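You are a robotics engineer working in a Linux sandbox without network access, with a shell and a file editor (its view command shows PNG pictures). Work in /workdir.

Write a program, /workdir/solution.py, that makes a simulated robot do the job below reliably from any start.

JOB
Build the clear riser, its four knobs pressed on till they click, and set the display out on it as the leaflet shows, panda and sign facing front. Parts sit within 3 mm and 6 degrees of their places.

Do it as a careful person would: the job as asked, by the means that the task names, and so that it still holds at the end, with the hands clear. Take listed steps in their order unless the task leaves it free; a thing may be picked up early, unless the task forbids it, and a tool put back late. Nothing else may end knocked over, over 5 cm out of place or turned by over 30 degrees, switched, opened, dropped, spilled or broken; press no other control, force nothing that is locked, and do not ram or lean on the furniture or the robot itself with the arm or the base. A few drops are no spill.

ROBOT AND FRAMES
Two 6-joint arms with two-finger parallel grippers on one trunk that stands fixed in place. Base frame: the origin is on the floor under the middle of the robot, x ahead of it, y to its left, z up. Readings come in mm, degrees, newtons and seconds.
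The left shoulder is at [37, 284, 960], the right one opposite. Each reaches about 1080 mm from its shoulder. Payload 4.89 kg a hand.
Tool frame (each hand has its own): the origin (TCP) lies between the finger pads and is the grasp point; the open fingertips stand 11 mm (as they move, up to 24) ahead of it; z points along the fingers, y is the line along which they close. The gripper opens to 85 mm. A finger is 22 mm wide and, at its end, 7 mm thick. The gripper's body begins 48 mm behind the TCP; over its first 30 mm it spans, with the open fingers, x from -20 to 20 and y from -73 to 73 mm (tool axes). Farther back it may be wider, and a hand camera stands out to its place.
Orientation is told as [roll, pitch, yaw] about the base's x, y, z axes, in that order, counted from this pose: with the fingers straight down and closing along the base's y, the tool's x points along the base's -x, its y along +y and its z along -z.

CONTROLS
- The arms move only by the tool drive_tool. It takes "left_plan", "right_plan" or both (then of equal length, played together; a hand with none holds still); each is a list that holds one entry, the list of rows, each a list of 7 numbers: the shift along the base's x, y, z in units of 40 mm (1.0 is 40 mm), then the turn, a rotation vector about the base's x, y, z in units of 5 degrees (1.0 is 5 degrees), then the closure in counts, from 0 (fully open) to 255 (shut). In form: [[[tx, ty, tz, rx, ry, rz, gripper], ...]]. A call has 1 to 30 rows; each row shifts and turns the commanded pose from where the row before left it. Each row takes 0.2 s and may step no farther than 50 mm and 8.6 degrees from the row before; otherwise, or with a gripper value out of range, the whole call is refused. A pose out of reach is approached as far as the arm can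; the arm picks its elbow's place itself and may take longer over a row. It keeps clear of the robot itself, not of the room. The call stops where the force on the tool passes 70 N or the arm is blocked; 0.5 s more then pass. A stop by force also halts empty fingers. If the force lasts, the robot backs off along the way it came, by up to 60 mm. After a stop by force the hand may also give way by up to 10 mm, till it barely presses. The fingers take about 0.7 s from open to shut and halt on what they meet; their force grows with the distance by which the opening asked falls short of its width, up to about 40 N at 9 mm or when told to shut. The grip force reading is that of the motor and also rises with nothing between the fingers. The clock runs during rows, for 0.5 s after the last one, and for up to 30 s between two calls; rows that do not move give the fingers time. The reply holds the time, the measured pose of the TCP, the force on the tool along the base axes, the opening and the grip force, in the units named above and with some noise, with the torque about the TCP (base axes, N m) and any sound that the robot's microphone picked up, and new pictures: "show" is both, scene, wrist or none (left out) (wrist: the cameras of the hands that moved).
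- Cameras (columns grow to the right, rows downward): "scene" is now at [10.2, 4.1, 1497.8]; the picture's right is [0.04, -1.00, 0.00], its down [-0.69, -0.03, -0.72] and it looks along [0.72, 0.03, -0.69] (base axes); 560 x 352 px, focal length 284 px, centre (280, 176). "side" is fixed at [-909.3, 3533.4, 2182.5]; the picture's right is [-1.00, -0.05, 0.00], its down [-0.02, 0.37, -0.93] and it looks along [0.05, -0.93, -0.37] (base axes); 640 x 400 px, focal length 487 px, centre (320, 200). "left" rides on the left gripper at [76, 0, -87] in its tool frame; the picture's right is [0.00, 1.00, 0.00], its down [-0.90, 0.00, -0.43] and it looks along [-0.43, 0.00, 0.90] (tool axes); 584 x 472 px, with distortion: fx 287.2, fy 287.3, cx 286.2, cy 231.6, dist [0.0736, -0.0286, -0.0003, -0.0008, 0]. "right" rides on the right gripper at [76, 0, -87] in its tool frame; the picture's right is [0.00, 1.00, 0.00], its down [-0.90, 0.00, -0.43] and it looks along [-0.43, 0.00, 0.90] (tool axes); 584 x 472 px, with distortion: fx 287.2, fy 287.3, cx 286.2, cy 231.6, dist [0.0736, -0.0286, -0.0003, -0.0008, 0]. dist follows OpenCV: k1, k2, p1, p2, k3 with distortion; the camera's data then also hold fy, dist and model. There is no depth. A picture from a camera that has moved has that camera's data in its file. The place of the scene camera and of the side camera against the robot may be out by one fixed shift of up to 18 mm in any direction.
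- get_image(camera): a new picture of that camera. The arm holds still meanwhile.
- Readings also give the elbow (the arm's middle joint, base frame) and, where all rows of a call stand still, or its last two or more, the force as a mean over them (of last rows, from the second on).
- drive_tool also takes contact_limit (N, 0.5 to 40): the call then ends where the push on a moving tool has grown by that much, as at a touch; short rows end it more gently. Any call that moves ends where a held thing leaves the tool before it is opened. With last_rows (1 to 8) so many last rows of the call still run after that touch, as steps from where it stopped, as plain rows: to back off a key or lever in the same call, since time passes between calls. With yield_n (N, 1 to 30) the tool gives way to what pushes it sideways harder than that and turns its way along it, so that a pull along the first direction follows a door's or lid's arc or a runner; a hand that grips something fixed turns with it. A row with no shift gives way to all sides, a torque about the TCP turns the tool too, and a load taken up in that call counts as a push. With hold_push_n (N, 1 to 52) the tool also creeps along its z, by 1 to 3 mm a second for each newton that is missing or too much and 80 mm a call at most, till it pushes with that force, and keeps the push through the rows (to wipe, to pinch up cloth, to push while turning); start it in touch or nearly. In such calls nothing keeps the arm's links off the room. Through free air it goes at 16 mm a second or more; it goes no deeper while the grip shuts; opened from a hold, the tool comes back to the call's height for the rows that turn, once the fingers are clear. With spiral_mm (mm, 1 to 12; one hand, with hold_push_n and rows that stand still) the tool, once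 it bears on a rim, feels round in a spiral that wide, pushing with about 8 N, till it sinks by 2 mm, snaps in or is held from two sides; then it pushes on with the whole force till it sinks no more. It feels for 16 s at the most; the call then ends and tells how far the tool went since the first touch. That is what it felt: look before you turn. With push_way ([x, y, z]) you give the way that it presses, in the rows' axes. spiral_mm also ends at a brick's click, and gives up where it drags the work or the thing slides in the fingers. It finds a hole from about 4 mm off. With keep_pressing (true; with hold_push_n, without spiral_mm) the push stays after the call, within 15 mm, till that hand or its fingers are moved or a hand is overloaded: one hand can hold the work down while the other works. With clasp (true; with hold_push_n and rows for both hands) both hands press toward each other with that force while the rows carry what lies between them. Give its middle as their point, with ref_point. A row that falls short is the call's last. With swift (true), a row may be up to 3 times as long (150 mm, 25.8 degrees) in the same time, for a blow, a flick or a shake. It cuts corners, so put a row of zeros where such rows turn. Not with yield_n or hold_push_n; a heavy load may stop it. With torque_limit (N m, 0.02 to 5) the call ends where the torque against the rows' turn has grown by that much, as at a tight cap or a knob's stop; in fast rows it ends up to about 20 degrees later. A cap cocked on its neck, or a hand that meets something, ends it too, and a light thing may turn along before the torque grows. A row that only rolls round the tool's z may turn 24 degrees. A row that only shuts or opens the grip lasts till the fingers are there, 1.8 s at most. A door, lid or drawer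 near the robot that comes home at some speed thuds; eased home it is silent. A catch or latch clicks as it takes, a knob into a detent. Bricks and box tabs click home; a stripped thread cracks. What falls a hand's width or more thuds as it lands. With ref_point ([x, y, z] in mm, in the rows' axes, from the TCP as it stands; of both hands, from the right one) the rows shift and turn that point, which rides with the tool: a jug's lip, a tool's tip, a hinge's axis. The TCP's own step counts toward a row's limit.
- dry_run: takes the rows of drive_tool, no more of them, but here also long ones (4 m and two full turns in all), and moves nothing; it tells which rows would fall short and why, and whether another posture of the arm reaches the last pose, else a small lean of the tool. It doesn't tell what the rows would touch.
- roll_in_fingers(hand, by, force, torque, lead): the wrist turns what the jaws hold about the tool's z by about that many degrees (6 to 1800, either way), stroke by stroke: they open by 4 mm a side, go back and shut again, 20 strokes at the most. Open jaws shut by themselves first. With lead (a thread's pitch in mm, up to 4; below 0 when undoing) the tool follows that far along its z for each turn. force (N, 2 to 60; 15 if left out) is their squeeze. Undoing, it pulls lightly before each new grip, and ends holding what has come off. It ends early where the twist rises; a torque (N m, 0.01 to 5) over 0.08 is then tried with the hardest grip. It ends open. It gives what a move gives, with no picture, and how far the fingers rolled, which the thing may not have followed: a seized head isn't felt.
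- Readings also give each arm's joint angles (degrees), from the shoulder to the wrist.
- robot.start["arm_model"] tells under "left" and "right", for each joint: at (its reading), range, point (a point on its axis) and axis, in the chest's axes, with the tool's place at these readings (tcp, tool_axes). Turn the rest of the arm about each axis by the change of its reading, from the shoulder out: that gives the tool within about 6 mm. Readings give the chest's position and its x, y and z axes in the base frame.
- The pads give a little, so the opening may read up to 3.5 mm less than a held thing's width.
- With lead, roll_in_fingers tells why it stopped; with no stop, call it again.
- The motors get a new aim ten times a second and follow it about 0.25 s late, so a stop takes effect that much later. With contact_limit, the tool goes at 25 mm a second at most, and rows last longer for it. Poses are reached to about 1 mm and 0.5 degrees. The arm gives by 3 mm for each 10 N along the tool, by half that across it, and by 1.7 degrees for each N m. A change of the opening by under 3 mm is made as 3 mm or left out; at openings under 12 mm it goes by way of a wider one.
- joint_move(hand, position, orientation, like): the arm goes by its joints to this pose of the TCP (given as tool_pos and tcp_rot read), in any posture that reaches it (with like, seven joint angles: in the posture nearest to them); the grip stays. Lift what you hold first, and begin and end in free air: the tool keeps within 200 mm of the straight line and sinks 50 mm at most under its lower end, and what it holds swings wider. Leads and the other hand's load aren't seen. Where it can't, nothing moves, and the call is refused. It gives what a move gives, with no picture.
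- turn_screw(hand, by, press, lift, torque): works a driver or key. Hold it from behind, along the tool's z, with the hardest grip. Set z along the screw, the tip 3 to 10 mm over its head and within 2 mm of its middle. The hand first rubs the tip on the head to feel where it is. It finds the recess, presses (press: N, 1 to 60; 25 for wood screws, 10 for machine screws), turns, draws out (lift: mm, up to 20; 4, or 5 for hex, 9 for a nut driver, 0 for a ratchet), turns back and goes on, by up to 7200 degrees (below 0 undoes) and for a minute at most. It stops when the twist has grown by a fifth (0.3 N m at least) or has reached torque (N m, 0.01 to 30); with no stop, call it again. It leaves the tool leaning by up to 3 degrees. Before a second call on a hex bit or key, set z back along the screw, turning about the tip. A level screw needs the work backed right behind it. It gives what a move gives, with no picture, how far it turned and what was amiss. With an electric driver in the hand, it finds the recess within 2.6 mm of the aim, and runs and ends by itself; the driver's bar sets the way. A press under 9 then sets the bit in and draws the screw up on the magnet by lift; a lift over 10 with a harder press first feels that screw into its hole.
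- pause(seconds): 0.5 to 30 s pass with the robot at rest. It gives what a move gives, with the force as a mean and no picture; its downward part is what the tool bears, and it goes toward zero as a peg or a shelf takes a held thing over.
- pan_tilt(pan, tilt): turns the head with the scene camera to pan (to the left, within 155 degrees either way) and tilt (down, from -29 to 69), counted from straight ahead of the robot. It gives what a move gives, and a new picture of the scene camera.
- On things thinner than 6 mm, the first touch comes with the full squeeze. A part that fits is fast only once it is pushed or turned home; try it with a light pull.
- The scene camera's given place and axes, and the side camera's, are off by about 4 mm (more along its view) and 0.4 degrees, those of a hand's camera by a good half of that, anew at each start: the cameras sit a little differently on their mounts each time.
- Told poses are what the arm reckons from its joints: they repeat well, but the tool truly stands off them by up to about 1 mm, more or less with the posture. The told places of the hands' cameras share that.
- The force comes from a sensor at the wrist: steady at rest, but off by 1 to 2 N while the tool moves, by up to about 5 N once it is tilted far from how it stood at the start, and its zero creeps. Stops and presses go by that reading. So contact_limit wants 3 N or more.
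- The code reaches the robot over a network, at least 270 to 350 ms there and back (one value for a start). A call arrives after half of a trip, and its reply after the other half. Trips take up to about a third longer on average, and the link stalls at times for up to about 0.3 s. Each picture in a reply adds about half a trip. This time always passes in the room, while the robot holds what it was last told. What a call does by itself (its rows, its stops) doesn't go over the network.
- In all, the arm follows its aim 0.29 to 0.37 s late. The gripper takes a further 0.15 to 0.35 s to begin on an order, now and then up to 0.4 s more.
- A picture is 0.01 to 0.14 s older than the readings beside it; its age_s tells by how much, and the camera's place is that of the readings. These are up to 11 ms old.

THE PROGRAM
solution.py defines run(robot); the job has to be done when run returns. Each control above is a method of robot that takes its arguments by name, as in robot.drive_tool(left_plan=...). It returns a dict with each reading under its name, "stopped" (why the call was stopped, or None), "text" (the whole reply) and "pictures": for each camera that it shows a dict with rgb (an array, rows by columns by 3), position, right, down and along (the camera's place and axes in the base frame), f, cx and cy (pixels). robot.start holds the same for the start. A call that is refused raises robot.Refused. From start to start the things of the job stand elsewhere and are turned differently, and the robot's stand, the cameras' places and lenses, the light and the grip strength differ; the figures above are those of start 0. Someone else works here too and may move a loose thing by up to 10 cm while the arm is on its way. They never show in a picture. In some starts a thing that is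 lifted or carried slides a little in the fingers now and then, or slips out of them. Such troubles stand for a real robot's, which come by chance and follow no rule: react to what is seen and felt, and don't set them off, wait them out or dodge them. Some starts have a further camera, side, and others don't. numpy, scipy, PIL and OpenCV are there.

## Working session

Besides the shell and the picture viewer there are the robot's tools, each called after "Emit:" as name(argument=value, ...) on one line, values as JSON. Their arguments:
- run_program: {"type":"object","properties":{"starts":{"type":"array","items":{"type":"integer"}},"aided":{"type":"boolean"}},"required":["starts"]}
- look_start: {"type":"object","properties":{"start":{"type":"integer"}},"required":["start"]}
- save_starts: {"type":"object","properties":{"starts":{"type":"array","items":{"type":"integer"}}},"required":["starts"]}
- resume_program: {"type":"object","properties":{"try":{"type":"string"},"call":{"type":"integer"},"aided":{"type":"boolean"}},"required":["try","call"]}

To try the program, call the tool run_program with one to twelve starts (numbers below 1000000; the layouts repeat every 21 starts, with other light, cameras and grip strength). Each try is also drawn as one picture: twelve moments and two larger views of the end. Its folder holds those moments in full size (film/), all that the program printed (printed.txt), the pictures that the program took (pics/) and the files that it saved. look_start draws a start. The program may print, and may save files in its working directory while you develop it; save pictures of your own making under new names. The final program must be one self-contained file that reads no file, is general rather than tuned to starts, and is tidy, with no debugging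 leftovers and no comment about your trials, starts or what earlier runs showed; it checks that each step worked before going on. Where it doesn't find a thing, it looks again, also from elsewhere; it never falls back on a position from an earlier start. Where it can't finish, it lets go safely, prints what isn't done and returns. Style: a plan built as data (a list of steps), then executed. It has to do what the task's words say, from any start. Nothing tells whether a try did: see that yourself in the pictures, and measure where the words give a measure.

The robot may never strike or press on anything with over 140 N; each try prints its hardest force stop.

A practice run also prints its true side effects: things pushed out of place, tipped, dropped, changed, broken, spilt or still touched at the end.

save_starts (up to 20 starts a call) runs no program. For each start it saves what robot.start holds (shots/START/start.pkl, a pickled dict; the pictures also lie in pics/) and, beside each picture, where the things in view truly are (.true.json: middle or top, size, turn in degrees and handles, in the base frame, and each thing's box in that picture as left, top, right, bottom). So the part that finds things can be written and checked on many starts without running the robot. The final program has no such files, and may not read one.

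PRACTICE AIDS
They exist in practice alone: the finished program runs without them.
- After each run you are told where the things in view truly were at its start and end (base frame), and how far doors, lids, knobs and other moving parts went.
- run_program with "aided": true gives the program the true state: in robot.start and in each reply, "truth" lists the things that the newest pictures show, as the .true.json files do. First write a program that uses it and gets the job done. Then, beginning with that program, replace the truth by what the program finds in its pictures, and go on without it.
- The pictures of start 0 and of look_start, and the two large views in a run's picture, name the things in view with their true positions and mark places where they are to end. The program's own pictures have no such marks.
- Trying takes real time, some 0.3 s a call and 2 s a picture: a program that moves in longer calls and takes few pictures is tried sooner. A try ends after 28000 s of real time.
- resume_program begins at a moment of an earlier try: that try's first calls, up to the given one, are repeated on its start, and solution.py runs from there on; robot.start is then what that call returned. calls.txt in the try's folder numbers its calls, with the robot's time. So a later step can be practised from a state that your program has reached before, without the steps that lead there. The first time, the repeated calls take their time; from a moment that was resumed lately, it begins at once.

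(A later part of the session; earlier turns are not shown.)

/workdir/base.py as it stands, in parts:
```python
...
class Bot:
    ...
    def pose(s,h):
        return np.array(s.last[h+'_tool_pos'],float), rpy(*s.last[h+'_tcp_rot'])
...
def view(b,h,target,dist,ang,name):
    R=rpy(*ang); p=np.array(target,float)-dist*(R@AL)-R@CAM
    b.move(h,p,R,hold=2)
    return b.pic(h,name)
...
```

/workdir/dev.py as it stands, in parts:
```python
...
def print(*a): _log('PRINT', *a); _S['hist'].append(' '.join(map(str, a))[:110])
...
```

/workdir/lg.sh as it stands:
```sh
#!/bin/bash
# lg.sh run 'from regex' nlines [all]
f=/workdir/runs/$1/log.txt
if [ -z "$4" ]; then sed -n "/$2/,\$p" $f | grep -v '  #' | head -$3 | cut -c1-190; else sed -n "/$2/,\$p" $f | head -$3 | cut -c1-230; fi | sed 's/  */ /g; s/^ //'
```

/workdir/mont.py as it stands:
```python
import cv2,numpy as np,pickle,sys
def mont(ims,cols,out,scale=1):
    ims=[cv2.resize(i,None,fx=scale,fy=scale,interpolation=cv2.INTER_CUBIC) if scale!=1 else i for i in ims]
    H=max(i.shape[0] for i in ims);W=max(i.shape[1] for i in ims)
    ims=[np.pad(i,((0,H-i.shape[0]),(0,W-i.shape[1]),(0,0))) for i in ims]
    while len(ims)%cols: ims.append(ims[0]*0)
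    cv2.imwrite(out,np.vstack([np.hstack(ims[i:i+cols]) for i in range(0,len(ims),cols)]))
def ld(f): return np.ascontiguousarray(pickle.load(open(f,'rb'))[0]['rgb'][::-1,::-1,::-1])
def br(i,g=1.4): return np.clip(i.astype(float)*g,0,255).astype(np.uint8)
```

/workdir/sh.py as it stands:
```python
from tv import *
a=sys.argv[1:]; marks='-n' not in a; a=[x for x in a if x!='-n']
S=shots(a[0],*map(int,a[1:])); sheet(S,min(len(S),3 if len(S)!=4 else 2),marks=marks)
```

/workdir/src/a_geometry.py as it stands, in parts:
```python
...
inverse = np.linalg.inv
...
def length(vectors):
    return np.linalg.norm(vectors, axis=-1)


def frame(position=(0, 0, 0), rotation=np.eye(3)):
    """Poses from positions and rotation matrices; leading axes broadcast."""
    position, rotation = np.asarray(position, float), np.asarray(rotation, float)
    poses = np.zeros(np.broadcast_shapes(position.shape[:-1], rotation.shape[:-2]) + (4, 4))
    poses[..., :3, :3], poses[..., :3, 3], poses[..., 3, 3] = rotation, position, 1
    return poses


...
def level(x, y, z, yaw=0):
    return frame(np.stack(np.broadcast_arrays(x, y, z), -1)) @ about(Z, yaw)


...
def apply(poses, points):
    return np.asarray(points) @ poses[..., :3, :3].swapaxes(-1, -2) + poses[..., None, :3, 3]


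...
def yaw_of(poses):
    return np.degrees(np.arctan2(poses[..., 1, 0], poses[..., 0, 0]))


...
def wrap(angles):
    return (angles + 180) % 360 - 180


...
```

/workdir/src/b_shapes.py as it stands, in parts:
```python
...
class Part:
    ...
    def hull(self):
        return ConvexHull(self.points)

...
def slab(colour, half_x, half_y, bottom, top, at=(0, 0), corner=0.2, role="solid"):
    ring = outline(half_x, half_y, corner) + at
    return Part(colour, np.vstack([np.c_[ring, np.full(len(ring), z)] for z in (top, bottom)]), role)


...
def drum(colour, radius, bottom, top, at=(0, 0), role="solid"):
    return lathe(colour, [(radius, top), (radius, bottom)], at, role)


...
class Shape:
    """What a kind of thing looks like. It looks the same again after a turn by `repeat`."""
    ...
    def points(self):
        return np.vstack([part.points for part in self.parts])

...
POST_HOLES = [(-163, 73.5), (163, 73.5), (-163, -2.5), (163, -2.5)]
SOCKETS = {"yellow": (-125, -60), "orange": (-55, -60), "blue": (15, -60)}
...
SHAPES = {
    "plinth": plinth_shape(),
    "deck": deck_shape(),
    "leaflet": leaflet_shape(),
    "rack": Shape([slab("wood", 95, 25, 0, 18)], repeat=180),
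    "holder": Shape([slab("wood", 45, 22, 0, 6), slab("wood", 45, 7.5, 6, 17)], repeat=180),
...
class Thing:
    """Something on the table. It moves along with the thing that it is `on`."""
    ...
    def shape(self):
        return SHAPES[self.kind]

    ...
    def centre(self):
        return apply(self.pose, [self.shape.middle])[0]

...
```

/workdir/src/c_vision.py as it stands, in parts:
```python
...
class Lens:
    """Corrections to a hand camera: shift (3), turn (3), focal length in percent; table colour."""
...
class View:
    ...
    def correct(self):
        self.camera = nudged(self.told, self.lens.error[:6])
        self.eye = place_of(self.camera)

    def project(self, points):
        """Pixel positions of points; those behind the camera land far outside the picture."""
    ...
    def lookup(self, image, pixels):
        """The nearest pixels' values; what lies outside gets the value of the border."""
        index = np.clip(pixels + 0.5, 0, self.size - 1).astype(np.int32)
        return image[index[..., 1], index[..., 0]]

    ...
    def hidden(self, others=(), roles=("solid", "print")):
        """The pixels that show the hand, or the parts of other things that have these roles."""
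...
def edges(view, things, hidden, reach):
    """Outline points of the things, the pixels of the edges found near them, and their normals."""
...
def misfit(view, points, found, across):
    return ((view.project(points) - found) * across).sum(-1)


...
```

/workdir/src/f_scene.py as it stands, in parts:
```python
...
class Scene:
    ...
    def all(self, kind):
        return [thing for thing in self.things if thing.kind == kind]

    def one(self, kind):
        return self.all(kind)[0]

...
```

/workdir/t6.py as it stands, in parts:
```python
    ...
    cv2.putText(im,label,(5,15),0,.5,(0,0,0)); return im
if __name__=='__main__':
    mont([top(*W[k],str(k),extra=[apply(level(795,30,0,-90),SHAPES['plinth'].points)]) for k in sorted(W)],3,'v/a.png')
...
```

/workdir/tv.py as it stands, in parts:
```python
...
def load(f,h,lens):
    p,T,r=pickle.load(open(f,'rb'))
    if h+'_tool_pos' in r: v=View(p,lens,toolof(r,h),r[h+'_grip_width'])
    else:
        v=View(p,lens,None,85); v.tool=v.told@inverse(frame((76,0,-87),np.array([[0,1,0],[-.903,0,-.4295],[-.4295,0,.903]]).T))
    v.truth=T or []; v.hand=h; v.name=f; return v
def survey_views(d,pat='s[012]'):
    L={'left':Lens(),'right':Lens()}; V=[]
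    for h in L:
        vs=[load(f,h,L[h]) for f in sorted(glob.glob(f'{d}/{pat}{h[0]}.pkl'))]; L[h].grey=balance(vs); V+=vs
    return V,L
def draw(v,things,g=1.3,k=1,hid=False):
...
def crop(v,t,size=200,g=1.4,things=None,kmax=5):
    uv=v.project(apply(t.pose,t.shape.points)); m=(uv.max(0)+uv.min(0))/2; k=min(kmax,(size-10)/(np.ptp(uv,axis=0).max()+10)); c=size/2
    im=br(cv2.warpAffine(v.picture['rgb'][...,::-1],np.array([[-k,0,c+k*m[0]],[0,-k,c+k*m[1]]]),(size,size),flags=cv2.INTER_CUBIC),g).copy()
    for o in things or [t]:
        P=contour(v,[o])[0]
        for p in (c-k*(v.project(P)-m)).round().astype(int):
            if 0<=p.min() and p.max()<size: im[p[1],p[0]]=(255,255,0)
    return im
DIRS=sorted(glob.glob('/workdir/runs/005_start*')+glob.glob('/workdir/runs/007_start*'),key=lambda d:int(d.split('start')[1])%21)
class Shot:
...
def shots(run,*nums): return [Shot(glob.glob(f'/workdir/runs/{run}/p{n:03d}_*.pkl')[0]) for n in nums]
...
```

```bash
cd /workdir && ./lg.sh 010_start1 'STEP stand the sign' 70 all; ls runs/010_start0 | head -100 | tr '\n' ' '
```

```text
313.7 STEP stand the sign in its slot call 118
313.7 plan sign [ 692.3 -304.5 746. ] -> [743.6 -71.5 760. ] R c1.1 w4 o19 | lean 0 roll -83 spare 283 | lean 0 roll -74 spare 156 0.3s
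320.3 #119 l 23 d [-255.4 640. 175.2] g 188 -> [539.9, 520.7, 1059.8] F [0.1, -0.4, 0.0] w 22.3 0.2 
326.4 #120 r 20 d [ 153.2 215.2 -204.8] g 198 -> [693.0, -303.5, 855.2] F [-0.3, -0.5, -0.9] w 19.2 0.0 
326.4 look p041_take_r
326.4 confirm sign in holder True n 205 share 0.44 like 0.41 [205, 196] [ 693.5 -304.5 740. ] 80.6 err [-1.5 0.5 0. ] yaw -1.4 tilt 0.0/0 0.1s
328.2 #122 r 2 d [ 0.5 -1. 0. ] g 198 -> [694.0, -304.6, 855.0] F [-0.5, 0.1, -0.4] w 19.2 0.0 
331.9 #123 r 14 d [ -0.5 0.1 -64.6] g 198 {'contact_limit': 6} -> [693.7, -304.1, 790.0] F [0.1, -0.2, 0.1] w 19.2 0.0 
334.2 #124 r 4 d [0. 0. 0.] g 255 -> [693.7, -304.1, 790.1] F [-0.1, -0.2, 0.2] w 4.1 36.0 
334.2 look p042_take_r
338.4 #126 r 14 d [ 49.9 233.1 64. ] g 255 -> [743.0, -71.3, 854.1] F [0.1, -0.5, -0.6] w 4.1 36.0 
338.4 look p043_set_down_r
338.4 confirm plinth True n 216 share 0.64 like 0.58 [216, 89] [803.7 39.3 740. ] -89.6 err [ 1.7 -0.7 0. ] yaw -0.6 tilt 0.0/0 0.2s
338.4 held before sign err [-0. 0.3 -0. ] yaw -0.4 tilt 0.2/0
338.4 held after err [-0.4 1.3 -0.5] yaw -0.4 tilt 4.3/0 change [-0.4 3.1 -0.4] 4.1 deg [0.91, 0.79, 0.86, 0.68, 0.54, 0.33, 0.33, 0.12, 0.0]
340.6 #128 r 2 d [1.9 0.6 0. ] g 255 -> [745.4, -71.0, 854.2] F [-0.6, -0.2, -0.7] w 4.1 35.8 
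344.3 #129 r 20 d [ -0.5 0.3 -51.6] g 255 {'contact_limit': 4} -> [744.1, -71.1, 812.9] F [-1.0, 0.0, 0.4] w 4.1 35.5 stopped in row 15: TOUCH
352.9 #130 r 5 d [0. 0. 0.] g 255 {'hold_push_n': 10, 'spiral_mm': 5} -> [743.5, -69.8, 803.8] F [-0.3, 0.2, 0.8] w 4.1 35.9 the right tool went since the first touch: [-0.9, 1.0, -8.8] | stopped in row 5: it sank and bears aga
354.8 #131 r 4 d [0. 0. 0.] g 220 -> [743.5, -69.7, 803.8] F [-0.1, 0.4, 0.1] w 12.0 0.0 
356.9 #132 r 5 d [ 0. 0. 66.7] g 220 -> [743.5, -69.5, 870.4] F [-0.4, 0.1, -0.6] w 12.0 0.1 
361.5 #133 r 18 d [-32.7 -2. 6.8] g 220 -> [711.7, -70.9, 877.3] F [-0.6, -1.6, -0.7] w 12.0 0.0 
361.5 look p044_set_down_r
361.5 confirm plinth True n 353 share 0.73 like 0.83 [353, 352] [800.9 39.3 740. ] -89.0 err [-1.1 -0.7 0. ] yaw 0.0 tilt 0.0/0 0.2s
361.5 confirm sign True n 38 share 0.78 like 0.79 [38, 22] [739.5 -71.8 760. ] -88.7 err [-4.5 -1.8 0. ] yaw 0.3 tilt 0.0/0 0.1s
361.5 plan sign [739.5 -71.8 760. ] -> [742.9 -71.8 760. ] L c0.4 w4 o19 | lean 0 roll -62 spare 84 | lean 0 roll -62 spare 81 0.3s
368.2 #135 r 18 d [-171.7 -449.1 182.7] g 1 -> [539.5, -519.7, 1059.8] F [-0.1, -0.4, -0.4] w 85.2 0.0 
373.8 #136 l 23 d [ 199.6 -592.5 -190.4] g 198 -> [740.4, -72.6, 869.9] F [-0.3, 0.0, -0.5] w 19.7 0.0 
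373.8 look p045_take_l
373.8 confirm sign True n 32 share 1.00 like 0.00 [12, 32] [742.8 -70.4 760. ] -88.4 err [-1.2 -0.4 0. ] yaw 0.6 tilt 0.0/0 0.1s
375.6 #138 l 2 d [2.4 2.2 0. ] g 198 -> [742.8, -69.6, 869.3] F [0.1, -0.8, 0.3] w 19.7 0.1 
379.3 #139 l 14 d [ -0. -0.8 -64.9] g 198 {'contact_limit': 6} -> [742.7, -71.6, 804.8] F [-0.1, 0.0, 0.2] w 19.7 0.1 
381.6 #140 l 4 d [0. 0. 0.] g 255 -> [743.1, -71.7, 804.9] F [2.2, -0.1, 0.3] w 4.1 36.1 
381.6 look p046_take_l
384.1 #142 l 5 d [-0.2 -1.4 50.3] g 255 -> [742.6, -72.9, 854.5] F [-0.6, -0.2, -0.4] w 4.1 35.8 
384.1 look p047_set_down_l
384.1 confirm plinth True n 247 share 0.62 like 0.65 [247, 88] [802.7 38.6 740. ] -89.4 err [ 0.7 -1.4 0. ] yaw -0.4 tilt 0.0/0 0.2s
384.1 held before sign err [-0.4 -0.6 -0.4] yaw 0.4 tilt 0.2/1
384.1 held after err [-0.4 -5.7 -1.8] yaw 0.4 tilt 1.0/1 change [-0. -4.4 -1.4] 1.2 deg [1.1, 0.97, 0.93, 0.93, 0.97, 0.87, 0.12, 0.0, 0.0]
386.1 #144 l 2 d [1.3 5. 0. ] g 255 -> [743.2, -68.3, 854.6] F [0.1, -0.4, 0.0] w 4.1 36.5 
389.8 #145 l 20 d [ 0.7 0.4 -50.3] g 255 {'contact_limit': 4} -> [744.4, -67.2, 817.8] F [-0.2, 0.0, 0.2] w 4.1 35.9 stopped in row 14: TOUCH
398.2 #146 l 5 d [0. 0. 0.] g 255 {'hold_push_n': 10, 'spiral_mm': 5} -> [743.2, -72.4, 804.5] F [1.1, -0.9, -0.2] w 4.1 35.9 the left tool went since the first touch: [-1.4, -4.9, -13.1] | stopped in row 5: it sank and bears a
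400.1 #147 l 4 d [0. 0. 0.] g 220 -> [743.3, -72.2, 804.5] F [1.0, -0.8, -0.3] w 12.0 0.1 
402.1 #148 l 5 d [ 0. 0. 63.6] g 220 -> [743.3, -72.1, 868.0] F [0.3, -0.4, -0.6] w 12.0 0.1 
406.4 #149 l 16 d [-33.2 -0.2 9.2] g 220 -> [709.6, -71.7, 877.5] F [-0.2, -0.8, -0.4] w 12.0 0.0 
406.4 look p048_set_down_l
406.4 confirm plinth True n 365 share 0.76 like 0.81 [365, 364] [800.8 39.4 740. ] -89.0 err [-1.2 -0.6 0. ] yaw 0.0 tilt 0.0/0 0.2s
406.4 confirm sign True n 35 share 0.85 like 0.79 [35, 17] [742.8 -72.6 760. ] -82.0 err [-0.2 -1.6 0. ] yaw 7.0 tilt 0.0/0 0.1s
406.4 plan sign [742.8 -72.6 760. ] -> [742.7 -71.6 760. ] L c0.8 w4 o19 | lean 0 roll -55 spare 81 | lean 0 roll -62 spare 81 0.2s
412.2 #151 l 16 d [33.2 -0.9 -7.5] g 198 -> [743.0, -73.4, 869.6] F [-0.2, -0.5, -0.2] w 18.7 0.1 
412.2 look p049_take_l
412.2 confirm sign True n 29 share 0.97 like 0.00 [6, 29] [742.4 -71.5 760. ] -88.0 err [-0.6 -0.5 0. ] yaw 1.0 tilt 0.0/0 0.1s
414.1 #153 l 2 d [-0.6 1.9 0. ] g 198 -> [742.9, -71.3, 869.7] F [0.1, -0.1, -0.7] w 18.7 0.1 
417.9 #154 l 15 d [ -0.5 -0.2 -65.3] g 198 {'contact_limit': 6} -> [742.7, -71.0, 804.4] F [-0.4, 0.0, 0.7] w 18.7 0.1 
420.2 #155 l 4 d [0. 0. 0.] g 255 -> [743.1, -71.0, 804.7] F [2.6, 0.2, 0.4] w 4.1 35.9 
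420.2 look p050_take_l
422.7 #157 l 5 d [-0.4 -0.1 50.3] g 255 -> [742.3, -71.8, 853.9] F [0.0, 0.1, -0.2] w 4.1 36.1 
422.7 look p051_set_down_l
422.7 confirm plinth True n 242 share 0.62 like 0.63 [242, 235] [802.4 38.9 740. ] -89.4 err [ 0.4 -1.1 0. ] yaw -0.4 tilt 0.0/0 0.2s
422.7 held before sign err [ 0.2 -0.3 0.2] yaw -0.4 tilt 0.4/1
422.7 held after err [-0.4 5. 0.9] yaw -0.4 tilt 5.8/1 change [-0.7 8.5 0.9] 6.0 deg [1.03, 0.91, 0.87, 0.91, 0.91, 0.91, 0.85, 0.0, 0.0]
424.8 #159 l 2 d [ 1.8 -3.3 0. ] g 255 -> [744.2, -74.7, 854.5] F [0.1, -0.3, -0.4] w 4.1 35.8 
428.6 #160 l 20 d [ -0.1 -0.4 -52.1] g 255 {'contact_limit': 4} -> [743.8, -76.0, 812.6] F [-0.2, 0.0, 0.5] w 4.1 35.9 stopped in row 15: TOUCH
440.9 #161 l 5 d [0. 0. 0.] g 255 {'hold_push_n': 10, 'spiral_mm': 5} -> [739.6, -67.6, 809.1] F [-1.9, -0.8, 7.4] w 4.1 35.3 the left tool went since the first touch: [-4.3, 8.2, -3.5]
440.9 PRINT stand the sign in its slot: the sign does not go down into its place; trying again
442.9 #162 l 5 d [ 4.5 -7.5 45.3] g 255 -> [743.8, -75.4, 849.9] F [-0.1, -0.3, -0.3] w 4.1 35.9 
442.9 look p052_set_down_l
442.9 confirm plinth False n 117 share 0.30 like 0.70 [117, 92] [802.4 38.9 740. ] -89.4 err [3.4 0.9 0. ] yaw 0.6 tilt 0.0/0 0.2s
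442.9 PRINT stand the sign in its slot: the plinth is not where it was; trying again
447.5 #164 l 15 d [ 4.7 178.6 93.6] g 255 -> [749.5, 102.7, 944.0] F [-0.3, -0.1, -0.4] w 4.1 35.3 
447.5 look p053_search_l
calls.txt end.pkl film film.png log.txt p001_overview_l.pkl p002_overview_l.pkl p003_overview_l.pkl p004_overview_r.pkl p005_overview_r.pkl p006_overview_r.pkl p007_calibrate_r.pkl p008_calibrate_r.pkl p009_calibrate_r.pkl p010_calibrate_r.pkl p011_calibrate_r.pkl p012_calibrate_r.pkl p013_calibrate_l.pkl p014_calibrate_l.pkl p015_calibrate_l.pkl p016_calibrate_l.pkl p017_calibrate_l.pkl p018_calibrate_l.pkl p019_take_l.pkl p020_take_l.pkl p021_slide_l.pkl p022_take_l.pkl p023_take_l.pkl p024_slide_l.pkl p025_take_l.pkl p026_take_l.pkl p027_set_down_l.pkl p028_set_down_l.pkl p029_take_l.pkl p030_take_l.pkl p031_set_down_l.pkl p032_set_down_l.pkl p033_take_l.pkl p034_take_l.pkl p035_set_down_l.pkl p036_set_down_l.pkl p037_take_l.pkl p038_take_l.pkl p039_set_down_l.pkl p040_set_down_l.pkl p041_take_r.pkl p042_take_r.pkl p043_set_down_r.pkl p044_set_down_r.pkl p045_take_l.pkl p046_take_l.pkl p047_set_down_l.pkl p048_set_down_l.pkl p049_take_l.pkl p050_take_l.pkl p051_set_down_l.pkl p052_set_down_l.pkl p053_take_l.pkl p054_take_l.pkl p055_set_down_l.pkl p056_set_down_l.pkl p057_take_l.pkl p058_take_l.pkl p059_set_down_l.pkl p060_set_down_l.pkl p061_take_l.pkl p062_take_l.pkl p063_set_down_l.pkl p064_search_l.pkl p065_search_l.pkl p066_set_down_l.pkl p067_search_l.pkl p068_search_l.pkl p069_set_down_l.pkl p070_search_l.pkl p071_search_l.pkl p072_set_down_l.pkl p073_search_l.pkl p074_search_l.pkl p075_set_down_l.pkl p076_set_down_l.pkl p077_search_l.pkl p078_search_l.pkl p079_overview_l.pkl p080_overview_l.pkl p081_overview_l.pkl p082_overview_r.pkl p083_overview_r.pkl p084_overview_r.pkl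 p085_search_l.pkl p086_search_l.pkl p087_overview_l.pkl p088_overview_l.pkl p089_overview_l.pkl p090_overview_r.pkl p091_overview_r.pkl p092_overview_r.pkl p093_search_l.pkl p094_search_l.pkl p095_overview_l.pkl 
```

```bash
cd /workdir && grep -h "held before" runs/00[89]_*/log.txt runs/010_*/log.txt | sed 's/  */ /g' | cut -c1-100; python - <<'E'
from tv import *
s=shots('010_start0',63)[0]
print(s.truth[0]); print(s.picture.keys())
E
```

```text
 168.6 held before post err [-1.1 -0.2 -0.3] yaw 0.0 tilt 0.4/1
 168.8 held before post err [-0.5 -0.2 0.4] yaw 0.0 tilt 0.4/0
 200.8 held before post err [-0.7 0. 0.9] yaw 0.0 tilt 0.1/0
 238.8 held before post err [-0.2 -0.3 0.4] yaw 0.0 tilt 0.4/1
 177.0 held before post err [-0. -0.1 0.4] yaw -0.0 tilt 0.1/0
 184.9 held before post err [ 0.3 -0.1 -0.2] yaw -0.0 tilt 0.1/0
 235.1 held before post err [-0.1 -0.2 1.8] yaw -0.0 tilt 0.1/0
 268.5 held before post err [ 0.7 -1.4 -0.6] yaw -0.0 tilt 0.2/0
 308.6 held before post err [-0.1 -1. 0.1] yaw 0.0 tilt 0.2/0
 378.3 held before sign no truth
 169.2 held before post err [-0.4 -0.8 -0.2] yaw -0.0 tilt 0.2/0
 201.2 held before post err [-0.7 -0.2 0.3] yaw -0.0 tilt 0.2/0
 236.4 held before post err [-0.4 -0.3 0.2] yaw -0.0 tilt 0.4/1
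 272.4 held before post err [-1. -0. 0.5] yaw -0.0 tilt 0.2/0
 310.1 held before sign err [-0.3 0.6 0.3] yaw 0.3 tilt 0.3/0
 350.8 held before sign no truth
 397.6 held before yellow tin err [-1.3 0.4 -0.3] yaw -0.0 tilt 0.2/1
 433.9 held before orange tin err [-0.9 0.4 0.2] yaw -0.0 tilt 0.3/1
 480.8 held before blue tin err [-0.8 -0.2 0.1] yaw -0.0 tilt 0.2/0
 582.1 held before deck err [ 27. -89.6 100.4] yaw 121.8 tilt 0.3/24
 178.0 held before post err [-0.4 -0.2 0. ] yaw 0.0 tilt 0.4/0
 210.8 held before post err [-1.3 0.2 0.4] yaw 0.0 tilt 0.4/0
 243.3 held before post err [-0. -0.7 0.1] yaw -0.0 tilt 0.3/0
 295.2 held before post err [-0.6 -0.4 0.8] yaw 0.0 tilt 0.4/1
 338.4 held before sign err [-0. 0.3 -0. ] yaw -0.4 tilt 0.2/0
 384.1 held before sign err [-0.4 -0.6 -0.4] yaw 0.4 tilt 0.2/1
 422.7 held before sign err [ 0.2 -0.3 0.2] yaw -0.4 tilt 0.4/1
 460.2 held before sign err [ -46.5 -182.4 78.1] yaw -52.3 tilt 0.1/90
 184.7 held before post err [ 0.7 0.6 -0.2] yaw 0.0 tilt 0.0/0
 216.5 held before post err [ 0. -0.2 0.4] yaw 0.0 tilt 0.2/1
 249.7 held before post err [0.3 0.3 0.5] yaw -0.0 tilt 0.0/0
 304.2 held before post err [-13.6 2.4 40.7] yaw 0.0 tilt 0.4/21
 327.8 held before post err [-18.2 2.5 36. ] yaw -0.0 tilt 0.7/31
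 341.9 held before post err [-22.8 4.3 13.5] yaw -0.0 tilt 0.0/33
{'name': 'riser plinth', 'centre': [792.0, 50.0, 756.0], 'size': [380.0, 190.0, 32.0], 'yaw': -89.0, 'tilt': 0, 'foot_top_z': [740.0, 772.0]}
dict_keys(['position', 'right', 'down', 'along', 'f', 'cx', 'cy', 'fy', 'dist', 'model', 'age_s', 'rgb'])
```

```bash
cd /workdir && python sh.py 010_start0 61 62 63 60 -n
```

```text
(no output)
```

View /workdir/v/a.png

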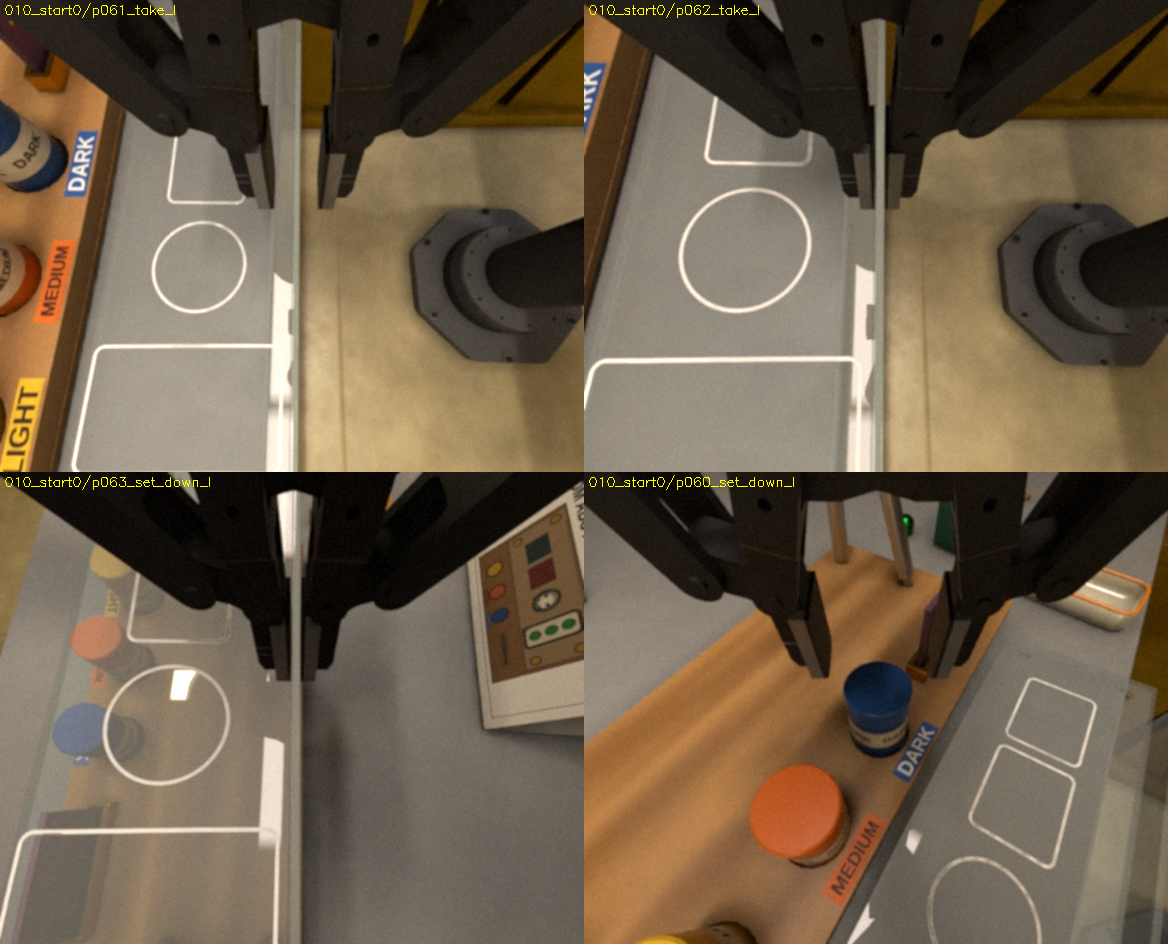

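```bash
cd /workdir && cat > t9.py <<'E'
from tv import *
S=shots('010_start0',22,43,47,51)
ims=[]
for s in S:
    im=draw(s.view,[s.scene.one('plinth')],g=1.3,k=1.6); ims.append(im)
mont(ims,2,'v/a.png')
E
python t9.py
```

```text
(no output)
```

View /workdir/v/a.png

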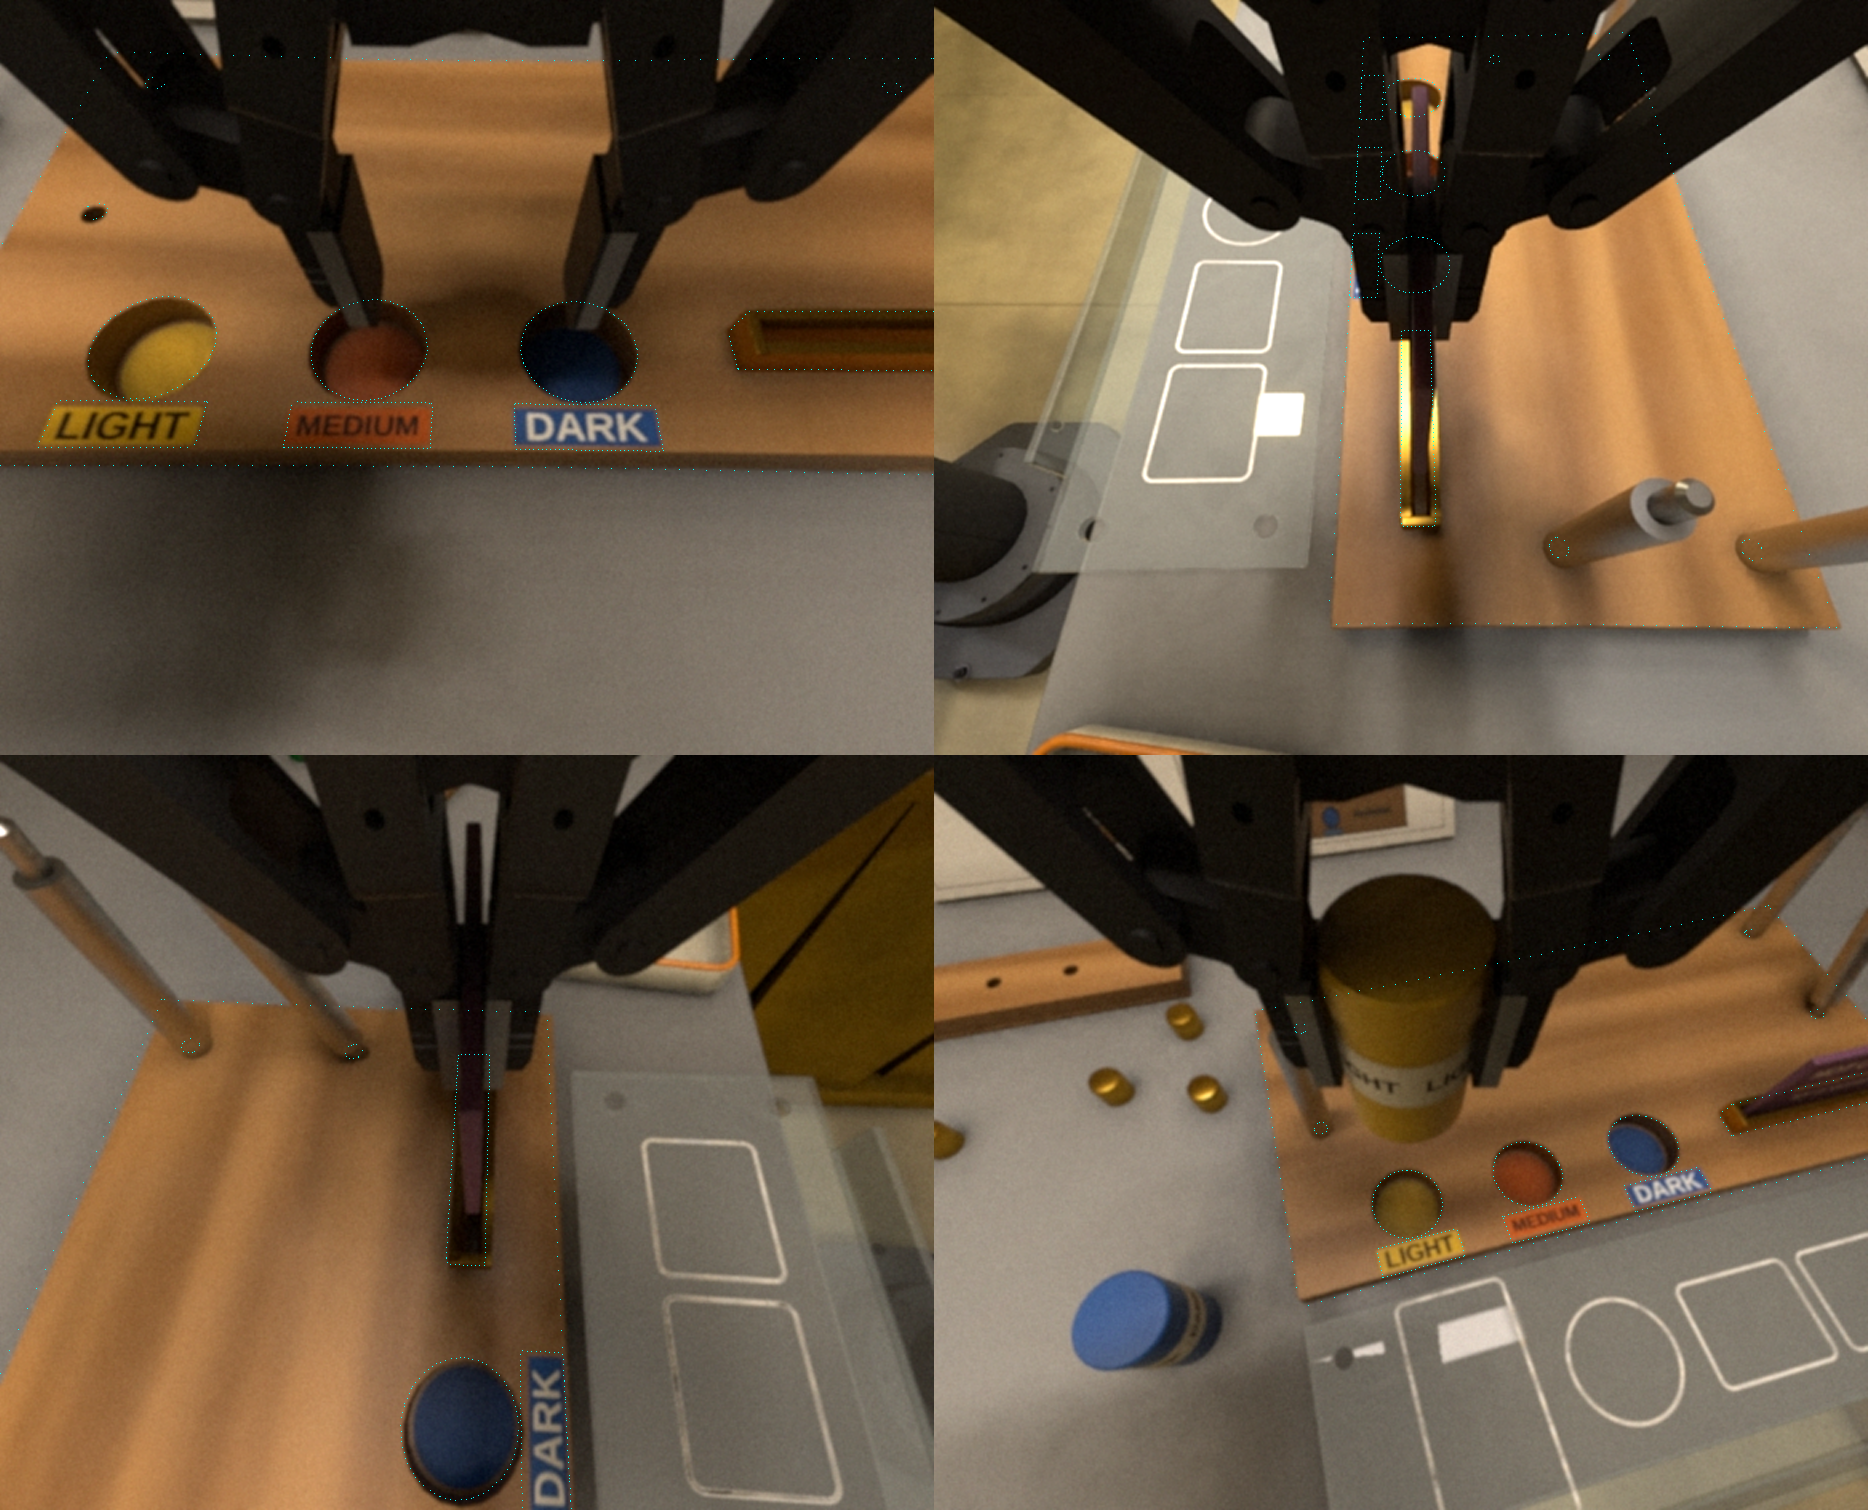

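```bash
cd /workdir && cat > ba.py <<'E'
"""bundle fit of shape parameters, lenses and poses on recorded pictures"""
from tv import *
def deck_p(p):
    z=p[0]; line=dict(bottom=z-0.1,top=z,role="line")
    return Shape([slab("line",p[1],p[2],at=(p[3],p[4]),corner=4,**line),slab("line",p[1],p[2],at=(p[5],p[4]),corner=4,**line),
      drum("line",p[6],at=(p[7],p[4]),**line),slab("line",p[8],p[9],at=(p[10],p[4]),corner=4,**line),
      slab("",180,57.5,0,5,role="clear"),slab("",148,2,5,30,(0,55.5),role="clear")])
def plinth_p(p):
    top=20
    parts=[slab("wood",p[0],p[1],0,top,role="support"),slab("brass",p[2],p[3],top,top+p[4],(p[5],p[6]))]
    parts+=[drum("",3.9,top-.1,top+.1,at,"print") for at in POST_HOLES]
    for c,(x,y) in SOCKETS.items():
        parts+=[drum(c,p[7],top-.1,top+.1,(x+p[12],p[8]),"print"),slab(c,p[9],p[10],top-.1,top+.1,(x+p[12],p[11]),role="print")]
    return Shape(parts)
MK={'deck':(deck_p,np.array([5.2,30.3,24.3,-112.8,-3.4,-43.3,27.4,28.1,29.3,51.4,103.5])),'plinth':(plinth_p,np.array([190,95,44.6,7,12,110,-60,19.3,-60,22,7.4,-87.5,0]))}
def jac(kind,p,P):
    """d local point / d param by nearest vertex pair interpolation"""
    mk=MK[kind][0]; s=mk(p); best=np.full(len(P),1e9); I=np.zeros((len(P),2),int); T=np.zeros(len(P)); o=0
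    for part in s.parts:
        if part.role!='clear':
            sx=part.hull.simplices; E=np.unique(np.sort(np.vstack([sx[:,[0,1]],sx[:,[1,2]],sx[:,[0,2]]]),1),axis=0)
            A,B=part.points[E[:,0]],part.points[E[:,1]]; t=np.clip(((P[:,None]-A)*(B-A)).sum(-1)/((B-A)**2).sum(-1),0,1)
            d=length(P[:,None]-A-t[...,None]*(B-A)); k=d.argmin(1); r=np.arange(len(P)); m=d[r,k]<best
            best[m]=d[r,k][m]; I[m]=E[k[m]]+o; T[m]=t[r,k][m]
        o+=len(part.points)
    D=np.stack([(mk(p+0.01*e).points-s.points)/0.01 for e in np.eye(len(p))],-1)
    return D[I[:,0]]*(1-T)[:,None,None]+D[I[:,1]]*T[:,None,None]
if __name__=='__main__':
    runs=['010_start0','010_start1','010_start4']
    obs=[]; lenses={}; poses=[]
    for r in runs:
        fs=sorted(glob.glob(f'runs/{r}/p*.pkl'))[:44]; ref=Shot(fs[19 if 'take' in fs[19] else 18]); groups={}
        for f in fs[6:]:
            s=Shot(f); h=f[-5]
            if s.step.startswith('stand the sign') and r!='010_start0' and 'take' not in f: pass
            key=(r,h)
            if key not in lenses: lenses[key]=Lens(np.zeros(7),s.grey)
            if np.any(s.error): lenses[key].error=s.error.copy()
            s.view.lens=lenses[key]
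            for kind,nm in (('deck','deck'),('plinth','plinth')):
                tr=[o for o in s.truth if nm in o['name']]; t=s.scene.one(kind)
                if not tr or s.held is t: continue
                g=(r,kind,tuple(tr[0]['centre']),tr[0]['yaw'])
                if g not in groups: groups[g]=len(poses); poses.append(dict(g=g,pose=t.pose.copy(),n=0))
                if length(t.pose[:2,3]-np.array(g[2][:2]))>6: continue
                poses[groups[g]]['pose']=t.pose.copy(); poses[groups[g]]['n']+=1
                obs.append((s,kind,groups[g],s.view.hidden([o for o in s.things if o is not t and not o.lost])))
    print(len(obs),len(poses)); LK=list(lenses); P={k:MK[k][1].copy() for k in MK}
    nd,npl=len(P['deck']),len(P['plinth']); oL=nd+npl; oP=oL+7*len(LK); N=oP+3*len(poses)
    for reach in (4,3,2,2,1.5,1.5):
        for k in MK: SHAPES[k]=MK[k][0](P[k])
        H=np.zeros((N,N)); b=np.zeros(N); allr={'deck':[],'plinth':[]}
        for s,kind,pi,mask in obs:
            v=s.view; v.correct(); pose=poses[pi]['pose']
            try: pts,found,across=edges(v,[Thing(kind,pose)],mask,reach)
            except Exception: continue
            if len(pts)<20: continue
            r0=misfit(v,pts,found,across); loc=apply(inverse(pose),pts); J=np.zeros((len(pts),N)); D=jac(kind,P[kind],loc); o=0 if kind=='deck' else nd
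            for j in range(D.shape[-1]): J[:,o+j]=(misfit(v,apply(pose,loc+.01*D[...,j]),found,across)-r0)/.01
            for j in range(3): J[:,oP+3*pi+j]=(misfit(v,apply(pose@level(*(.01*np.eye(4)[[0,1,3][j]])),loc),found,across)-r0)/.01
            li=[lenses[k] is v.lens for k in LK].index(True); e=v.lens.error.copy()
            for j in range(7):
                v.lens.error=e+.01*np.eye(7)[j]; v.correct(); J[:,oL+7*li+j]=(misfit(v,pts,found,across)-r0)/.01
            v.lens.error=e; v.correct()
            w=1/(1+(r0/(reach/4))**2); H+=J.T@(J*w[:,None]); b-=J.T@(w*r0); allr[kind]+=list(r0)
        pri=np.r_[np.full(oL,.5),np.tile(1/np.array([2,2,2,.4,.4,.4,.7])**2,len(LK)),np.full(3*len(poses),.01)]; pri[0]=float(sys.argv[1]) if len(sys.argv)>1 else .5; pri[[4,10,nd+8,nd+12]]=1e5
        cur=np.r_[np.zeros(oL),np.ravel([lenses[k].error for k in LK]),np.zeros(3*len(poses))]
        d=np.linalg.solve(H+np.diag(pri),b-pri*cur)
        P['deck']+=d[:nd]; P['plinth']+=d[nd:oL]
        for i,k in enumerate(LK): lenses[k].error=lenses[k].error+d[oL+7*i:oL+7*i+7]
        for i,q in enumerate(poses): x=d[oP+3*i:oP+3*i+3]; q['pose']=q['pose']@level(x[0],x[1],0,x[2])
        print(reach,{k:(len(v),round(float(np.median(np.abs(v))),3)) for k,v in allr.items()})
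    for k in P: print(k,P[k].round(2).tolist())
    for k in LK: print(k,lenses[k].error.round(2).tolist())
    for q in poses:
        if q['n']>1: print(q['g'][:2],q['n'],(q['pose'][:2,3]-q['g'][2][:2]).round(1),round(float(wrap(yaw_of(q['pose'])-q['g'][3])),1))
    pickle.dump({k:l.error for k,l in lenses.items()},open('lens010.pkl','wb'))
E
time python ba.py; grep -h calibrated runs/010_*/log.txt
```

```text
226 17
4 {'deck': (16968, 0.466), 'plinth': (20275, 1.01)}
3 {'deck': (16917, 0.248), 'plinth': (20514, 0.489)}
2 {'deck': (16617, 0.242), 'plinth': (20364, 0.353)}
2 {'deck': (16623, 0.239), 'plinth': (20577, 0.337)}
1.5 {'deck': (16043, 0.229), 'plinth': (19262, 0.285)}
1.5 {'deck': (16037, 0.223), 'plinth': (19209, 0.278)}
deck [4.33, 30.27, 24.25, -111.76, -3.4, -42.66, 27.4, 28.4, 29.29, 51.27, 103.5]
plinth [189.73, 94.51, 44.72, 7.95, 12.11, 109.95, -59.83, 19.58, -60.01, 21.93, 6.83, -88.07, -0.0]
('010_start0', 'r') [2.42, 1.69, 1.07, 0.28, 0.11, 0.35, -0.43]
('010_start0', 'l') [-1.3, -1.43, 1.84, 0.05, 0.17, -0.17, -0.02]
('010_start1', 'r') [-1.34, 0.85, 0.1, 0.18, 0.1, -0.34, 0.01]
('010_start1', 'l') [2.0, 0.61, 2.76, 0.03, 0.45, -0.12, 0.14]
('010_start4', 'r') [-0.37, -0.38, -0.33, -0.12, -0.18, 0.16, 0.19]
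('010_start4', 'l') [-1.6, -2.22, 2.34, 0.04, 0.09, 0.19, 0.21]
('010_start0', 'deck') 13 [-1.2  0.1] -0.4
('010_start0', 'plinth') 17 [-1.1 -0.1] 0.0
('010_start0', 'deck') 24 [-1.3 -0.3] 0.0
('010_start0', 'plinth') 21 [-1.1  0.4] -0.4
('010_start1', 'deck') 14 [ 0.  -0.1] 0.5
('010_start1', 'plinth') 17 [0.2 0. ] 0.1
('010_start1', 'deck') 24 [ 0.1 -0.2] 0.1
('010_start1', 'plinth') 12 [-0.5 -0.8] 0.4
('010_start1', 'plinth') 4 [1.  0.4] 0.2
('010_start1', 'plinth') 5 [-0.4 -1. ] -0.1
('010_start4', 'deck') 11 [ 1.  -0.1] 0.3
('010_start4', 'plinth') 17 [ 0.3 -0.4] 0.4
('010_start4', 'deck') 24 [0.1 0.9] -0.6
('010_start4', 'plinth') 12 [ 0.6 -0.7] 0.4
('010_start4', 'plinth') 9 [ 0.4 -0.6] -0.5
  92.3   calibrated 0.18 [[-1.3, -1.67, 2.14, 0.03, 0.18, -0.34, -0.51], [2.46, 1.97, 0.55, 0.36, 0.09, 0.22, -0.74]]
  89.1   calibrated 0.20 [[1.67, 0.9, 2.15, 0.1, 0.54, -0.27, -0.02], [-1.58, 1.18, 0.06, 0.26, 0.13, -0.48, -0.63]]
  92.7   calibrated 0.21 [[-1.82, -1.87, 1.68, 0.08, 0.13, 0.26, 0.12], [-0.29, -0.07, -0.61, -0.09, -0.21, 0.17, -0.31]]
real	0m24.519s
user	0m46.211s
sys	0m0.507s
```

```bash
cd /workdir && sed -e 's/slab("",180,57.5,0,5,role="clear"),slab("",148,2,5,30,(0,55.5),role="clear")\])/slab("",p[11],p[12],0,4,role="print"),*[drum("",p[13],3.9,4,(a*p[14],b*p[15]),role="print") for a in (-1,1) for b in (-1,1)]])/' -e 's/\[5.2,30.3,24.3,-112.8,-3.4,-43.3,27.4,28.1,29.3,51.4,103.5\]/[4.3,30.3,24.3,-112,-3.4,-43,27.4,28,29.3,51.3,103,180,57.5,4.7,163,38]/' -e 's/\[190,95,44.6,7,12,110,-60,19.3,-60,22,7.4,-87.5,0\]/[190,95,45,8,12,110,-60,19.5,-60,22,6.8,-88,0]/' -e 's/pri\[\[4,10,nd+8,nd+12\]\]=1e5/pass/' ba.py > ba2.py && python ba2.py | tail -26 | head -12
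```

```text
2 {'deck': (22035, 0.27), 'plinth': (20500, 0.329)}
1.5 {'deck': (20592, 0.247), 'plinth': (19125, 0.281)}
1.5 {'deck': (20611, 0.243), 'plinth': (19155, 0.277)}
deck [4.39, 30.26, 24.25, -111.97, -3.15, -42.89, 27.39, 28.16, 29.29, 51.25, 103.25, 179.85, 57.35, 5.27, 162.83, 37.97]
plinth [189.74, 94.63, 44.75, 7.97, 12.12, 109.95, -59.98, 19.59, -60.22, 21.93, 6.79, -88.28, -0.02]
('010_start0', 'r') [2.4, 1.76, 1.37, 0.29, 0.12, 0.36, -0.59]
('010_start0', 'l') [-1.2, -1.46, 2.15, 0.04, 0.14, -0.17, -0.18]
('010_start1', 'r') [-1.28, 0.83, 0.13, 0.17, 0.08, -0.32, -0.02]
('010_start1', 'l') [1.97, 0.66, 2.9, 0.04, 0.45, -0.09, 0.05]
('010_start4', 'r') [-0.26, -0.36, -0.51, -0.13, -0.21, 0.15, 0.21]
('010_start4', 'l') [-1.62, -2.1, 2.34, 0.06, 0.1, 0.18, 0.17]
('010_start0', 'deck') 13 [-1.   0.4] -0.4
```

```bash
cd /workdir && cat > t9.py <<'E'
from tv import *
import json
for d in sorted(glob.glob('shots/*'),key=lambda d:int(d.split('/')[1])):
    o={}
    for f in glob.glob(d+'/**/*.true.json',recursive=True):
        j=json.load(open(f)); j=j if isinstance(j,list) else j.get('things',j)
        for t in j: o[t['name']]=t
    print(d.split('/')[1],[(k[-5:],v.get('yaw',v.get('turn'))) for k,v in o.items() if ('sign' in k and 'rest' not in k) or 'panda' in k],end='; ')
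ims=[]
for d in DIRS:
    V,L=survey_views(d,'s[0123]'); best=None
    for v in V:
        for o in v.truth:
            if 'sign' in o['name'] and 'rest' not in o['name']: best=o
    if not best: continue
    t=Thing('sign',level(*best['centre'][:2],746,best['yaw']))
    sc=[]
    for v in V:
        e=apply(inverse(t.pose),[v.eye])[0]; u=v.project(t.centre[None])[0]
        if (u>20).all() and (u<v.size-20).all() and not v.lookup(v.hidden(),u): sc.append((e[1]/length(e),v))
    if not sc: continue
    sc.sort(key=lambda x:x[0])
    for c,v in (sc[0],sc[-1]):
        im=crop(v,t,120,things=[Thing('knob',frame((0,0,5000)))]) if 0 else crop(v,t,120); cv2.putText(im,'%s %d %.2f'%(d.split('start')[1],best['yaw'],c),(2,10),0,.35,(0,255,255)); ims.append(im)
mont(ims,10,'v/a.png')
E
python t9.py
```

```text
0 [('ament', 110.0)]; 1 [('ament', -101.0)]; 2 [('ament', 153.0)]; 3 [('ament', -159.0)]; 4 [('ament', -178.0), (' sign', -115.0)]; 5 [('ament', 145.0)]; 6 [('ament', -164.0)]; 7 [('ament', 104.0)]; 8 [('ament', 160.0)]; 9 [('ament', 80.0)]; 10 [('ament', 15.0)]; 11 [('ament', 44.0), (' sign', -81.0)]; 12 [('ament', -177.0)]; 13 [('ament', -63.0)]; 14 [('ament', -172.0)]; 15 [('ament', 15.0)]; 16 [('ament', -95.0)]; 17 [('ament', -54.0)]; 18 [('ament', -173.0)]; 19 [('ament', 138.0)]; 
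```

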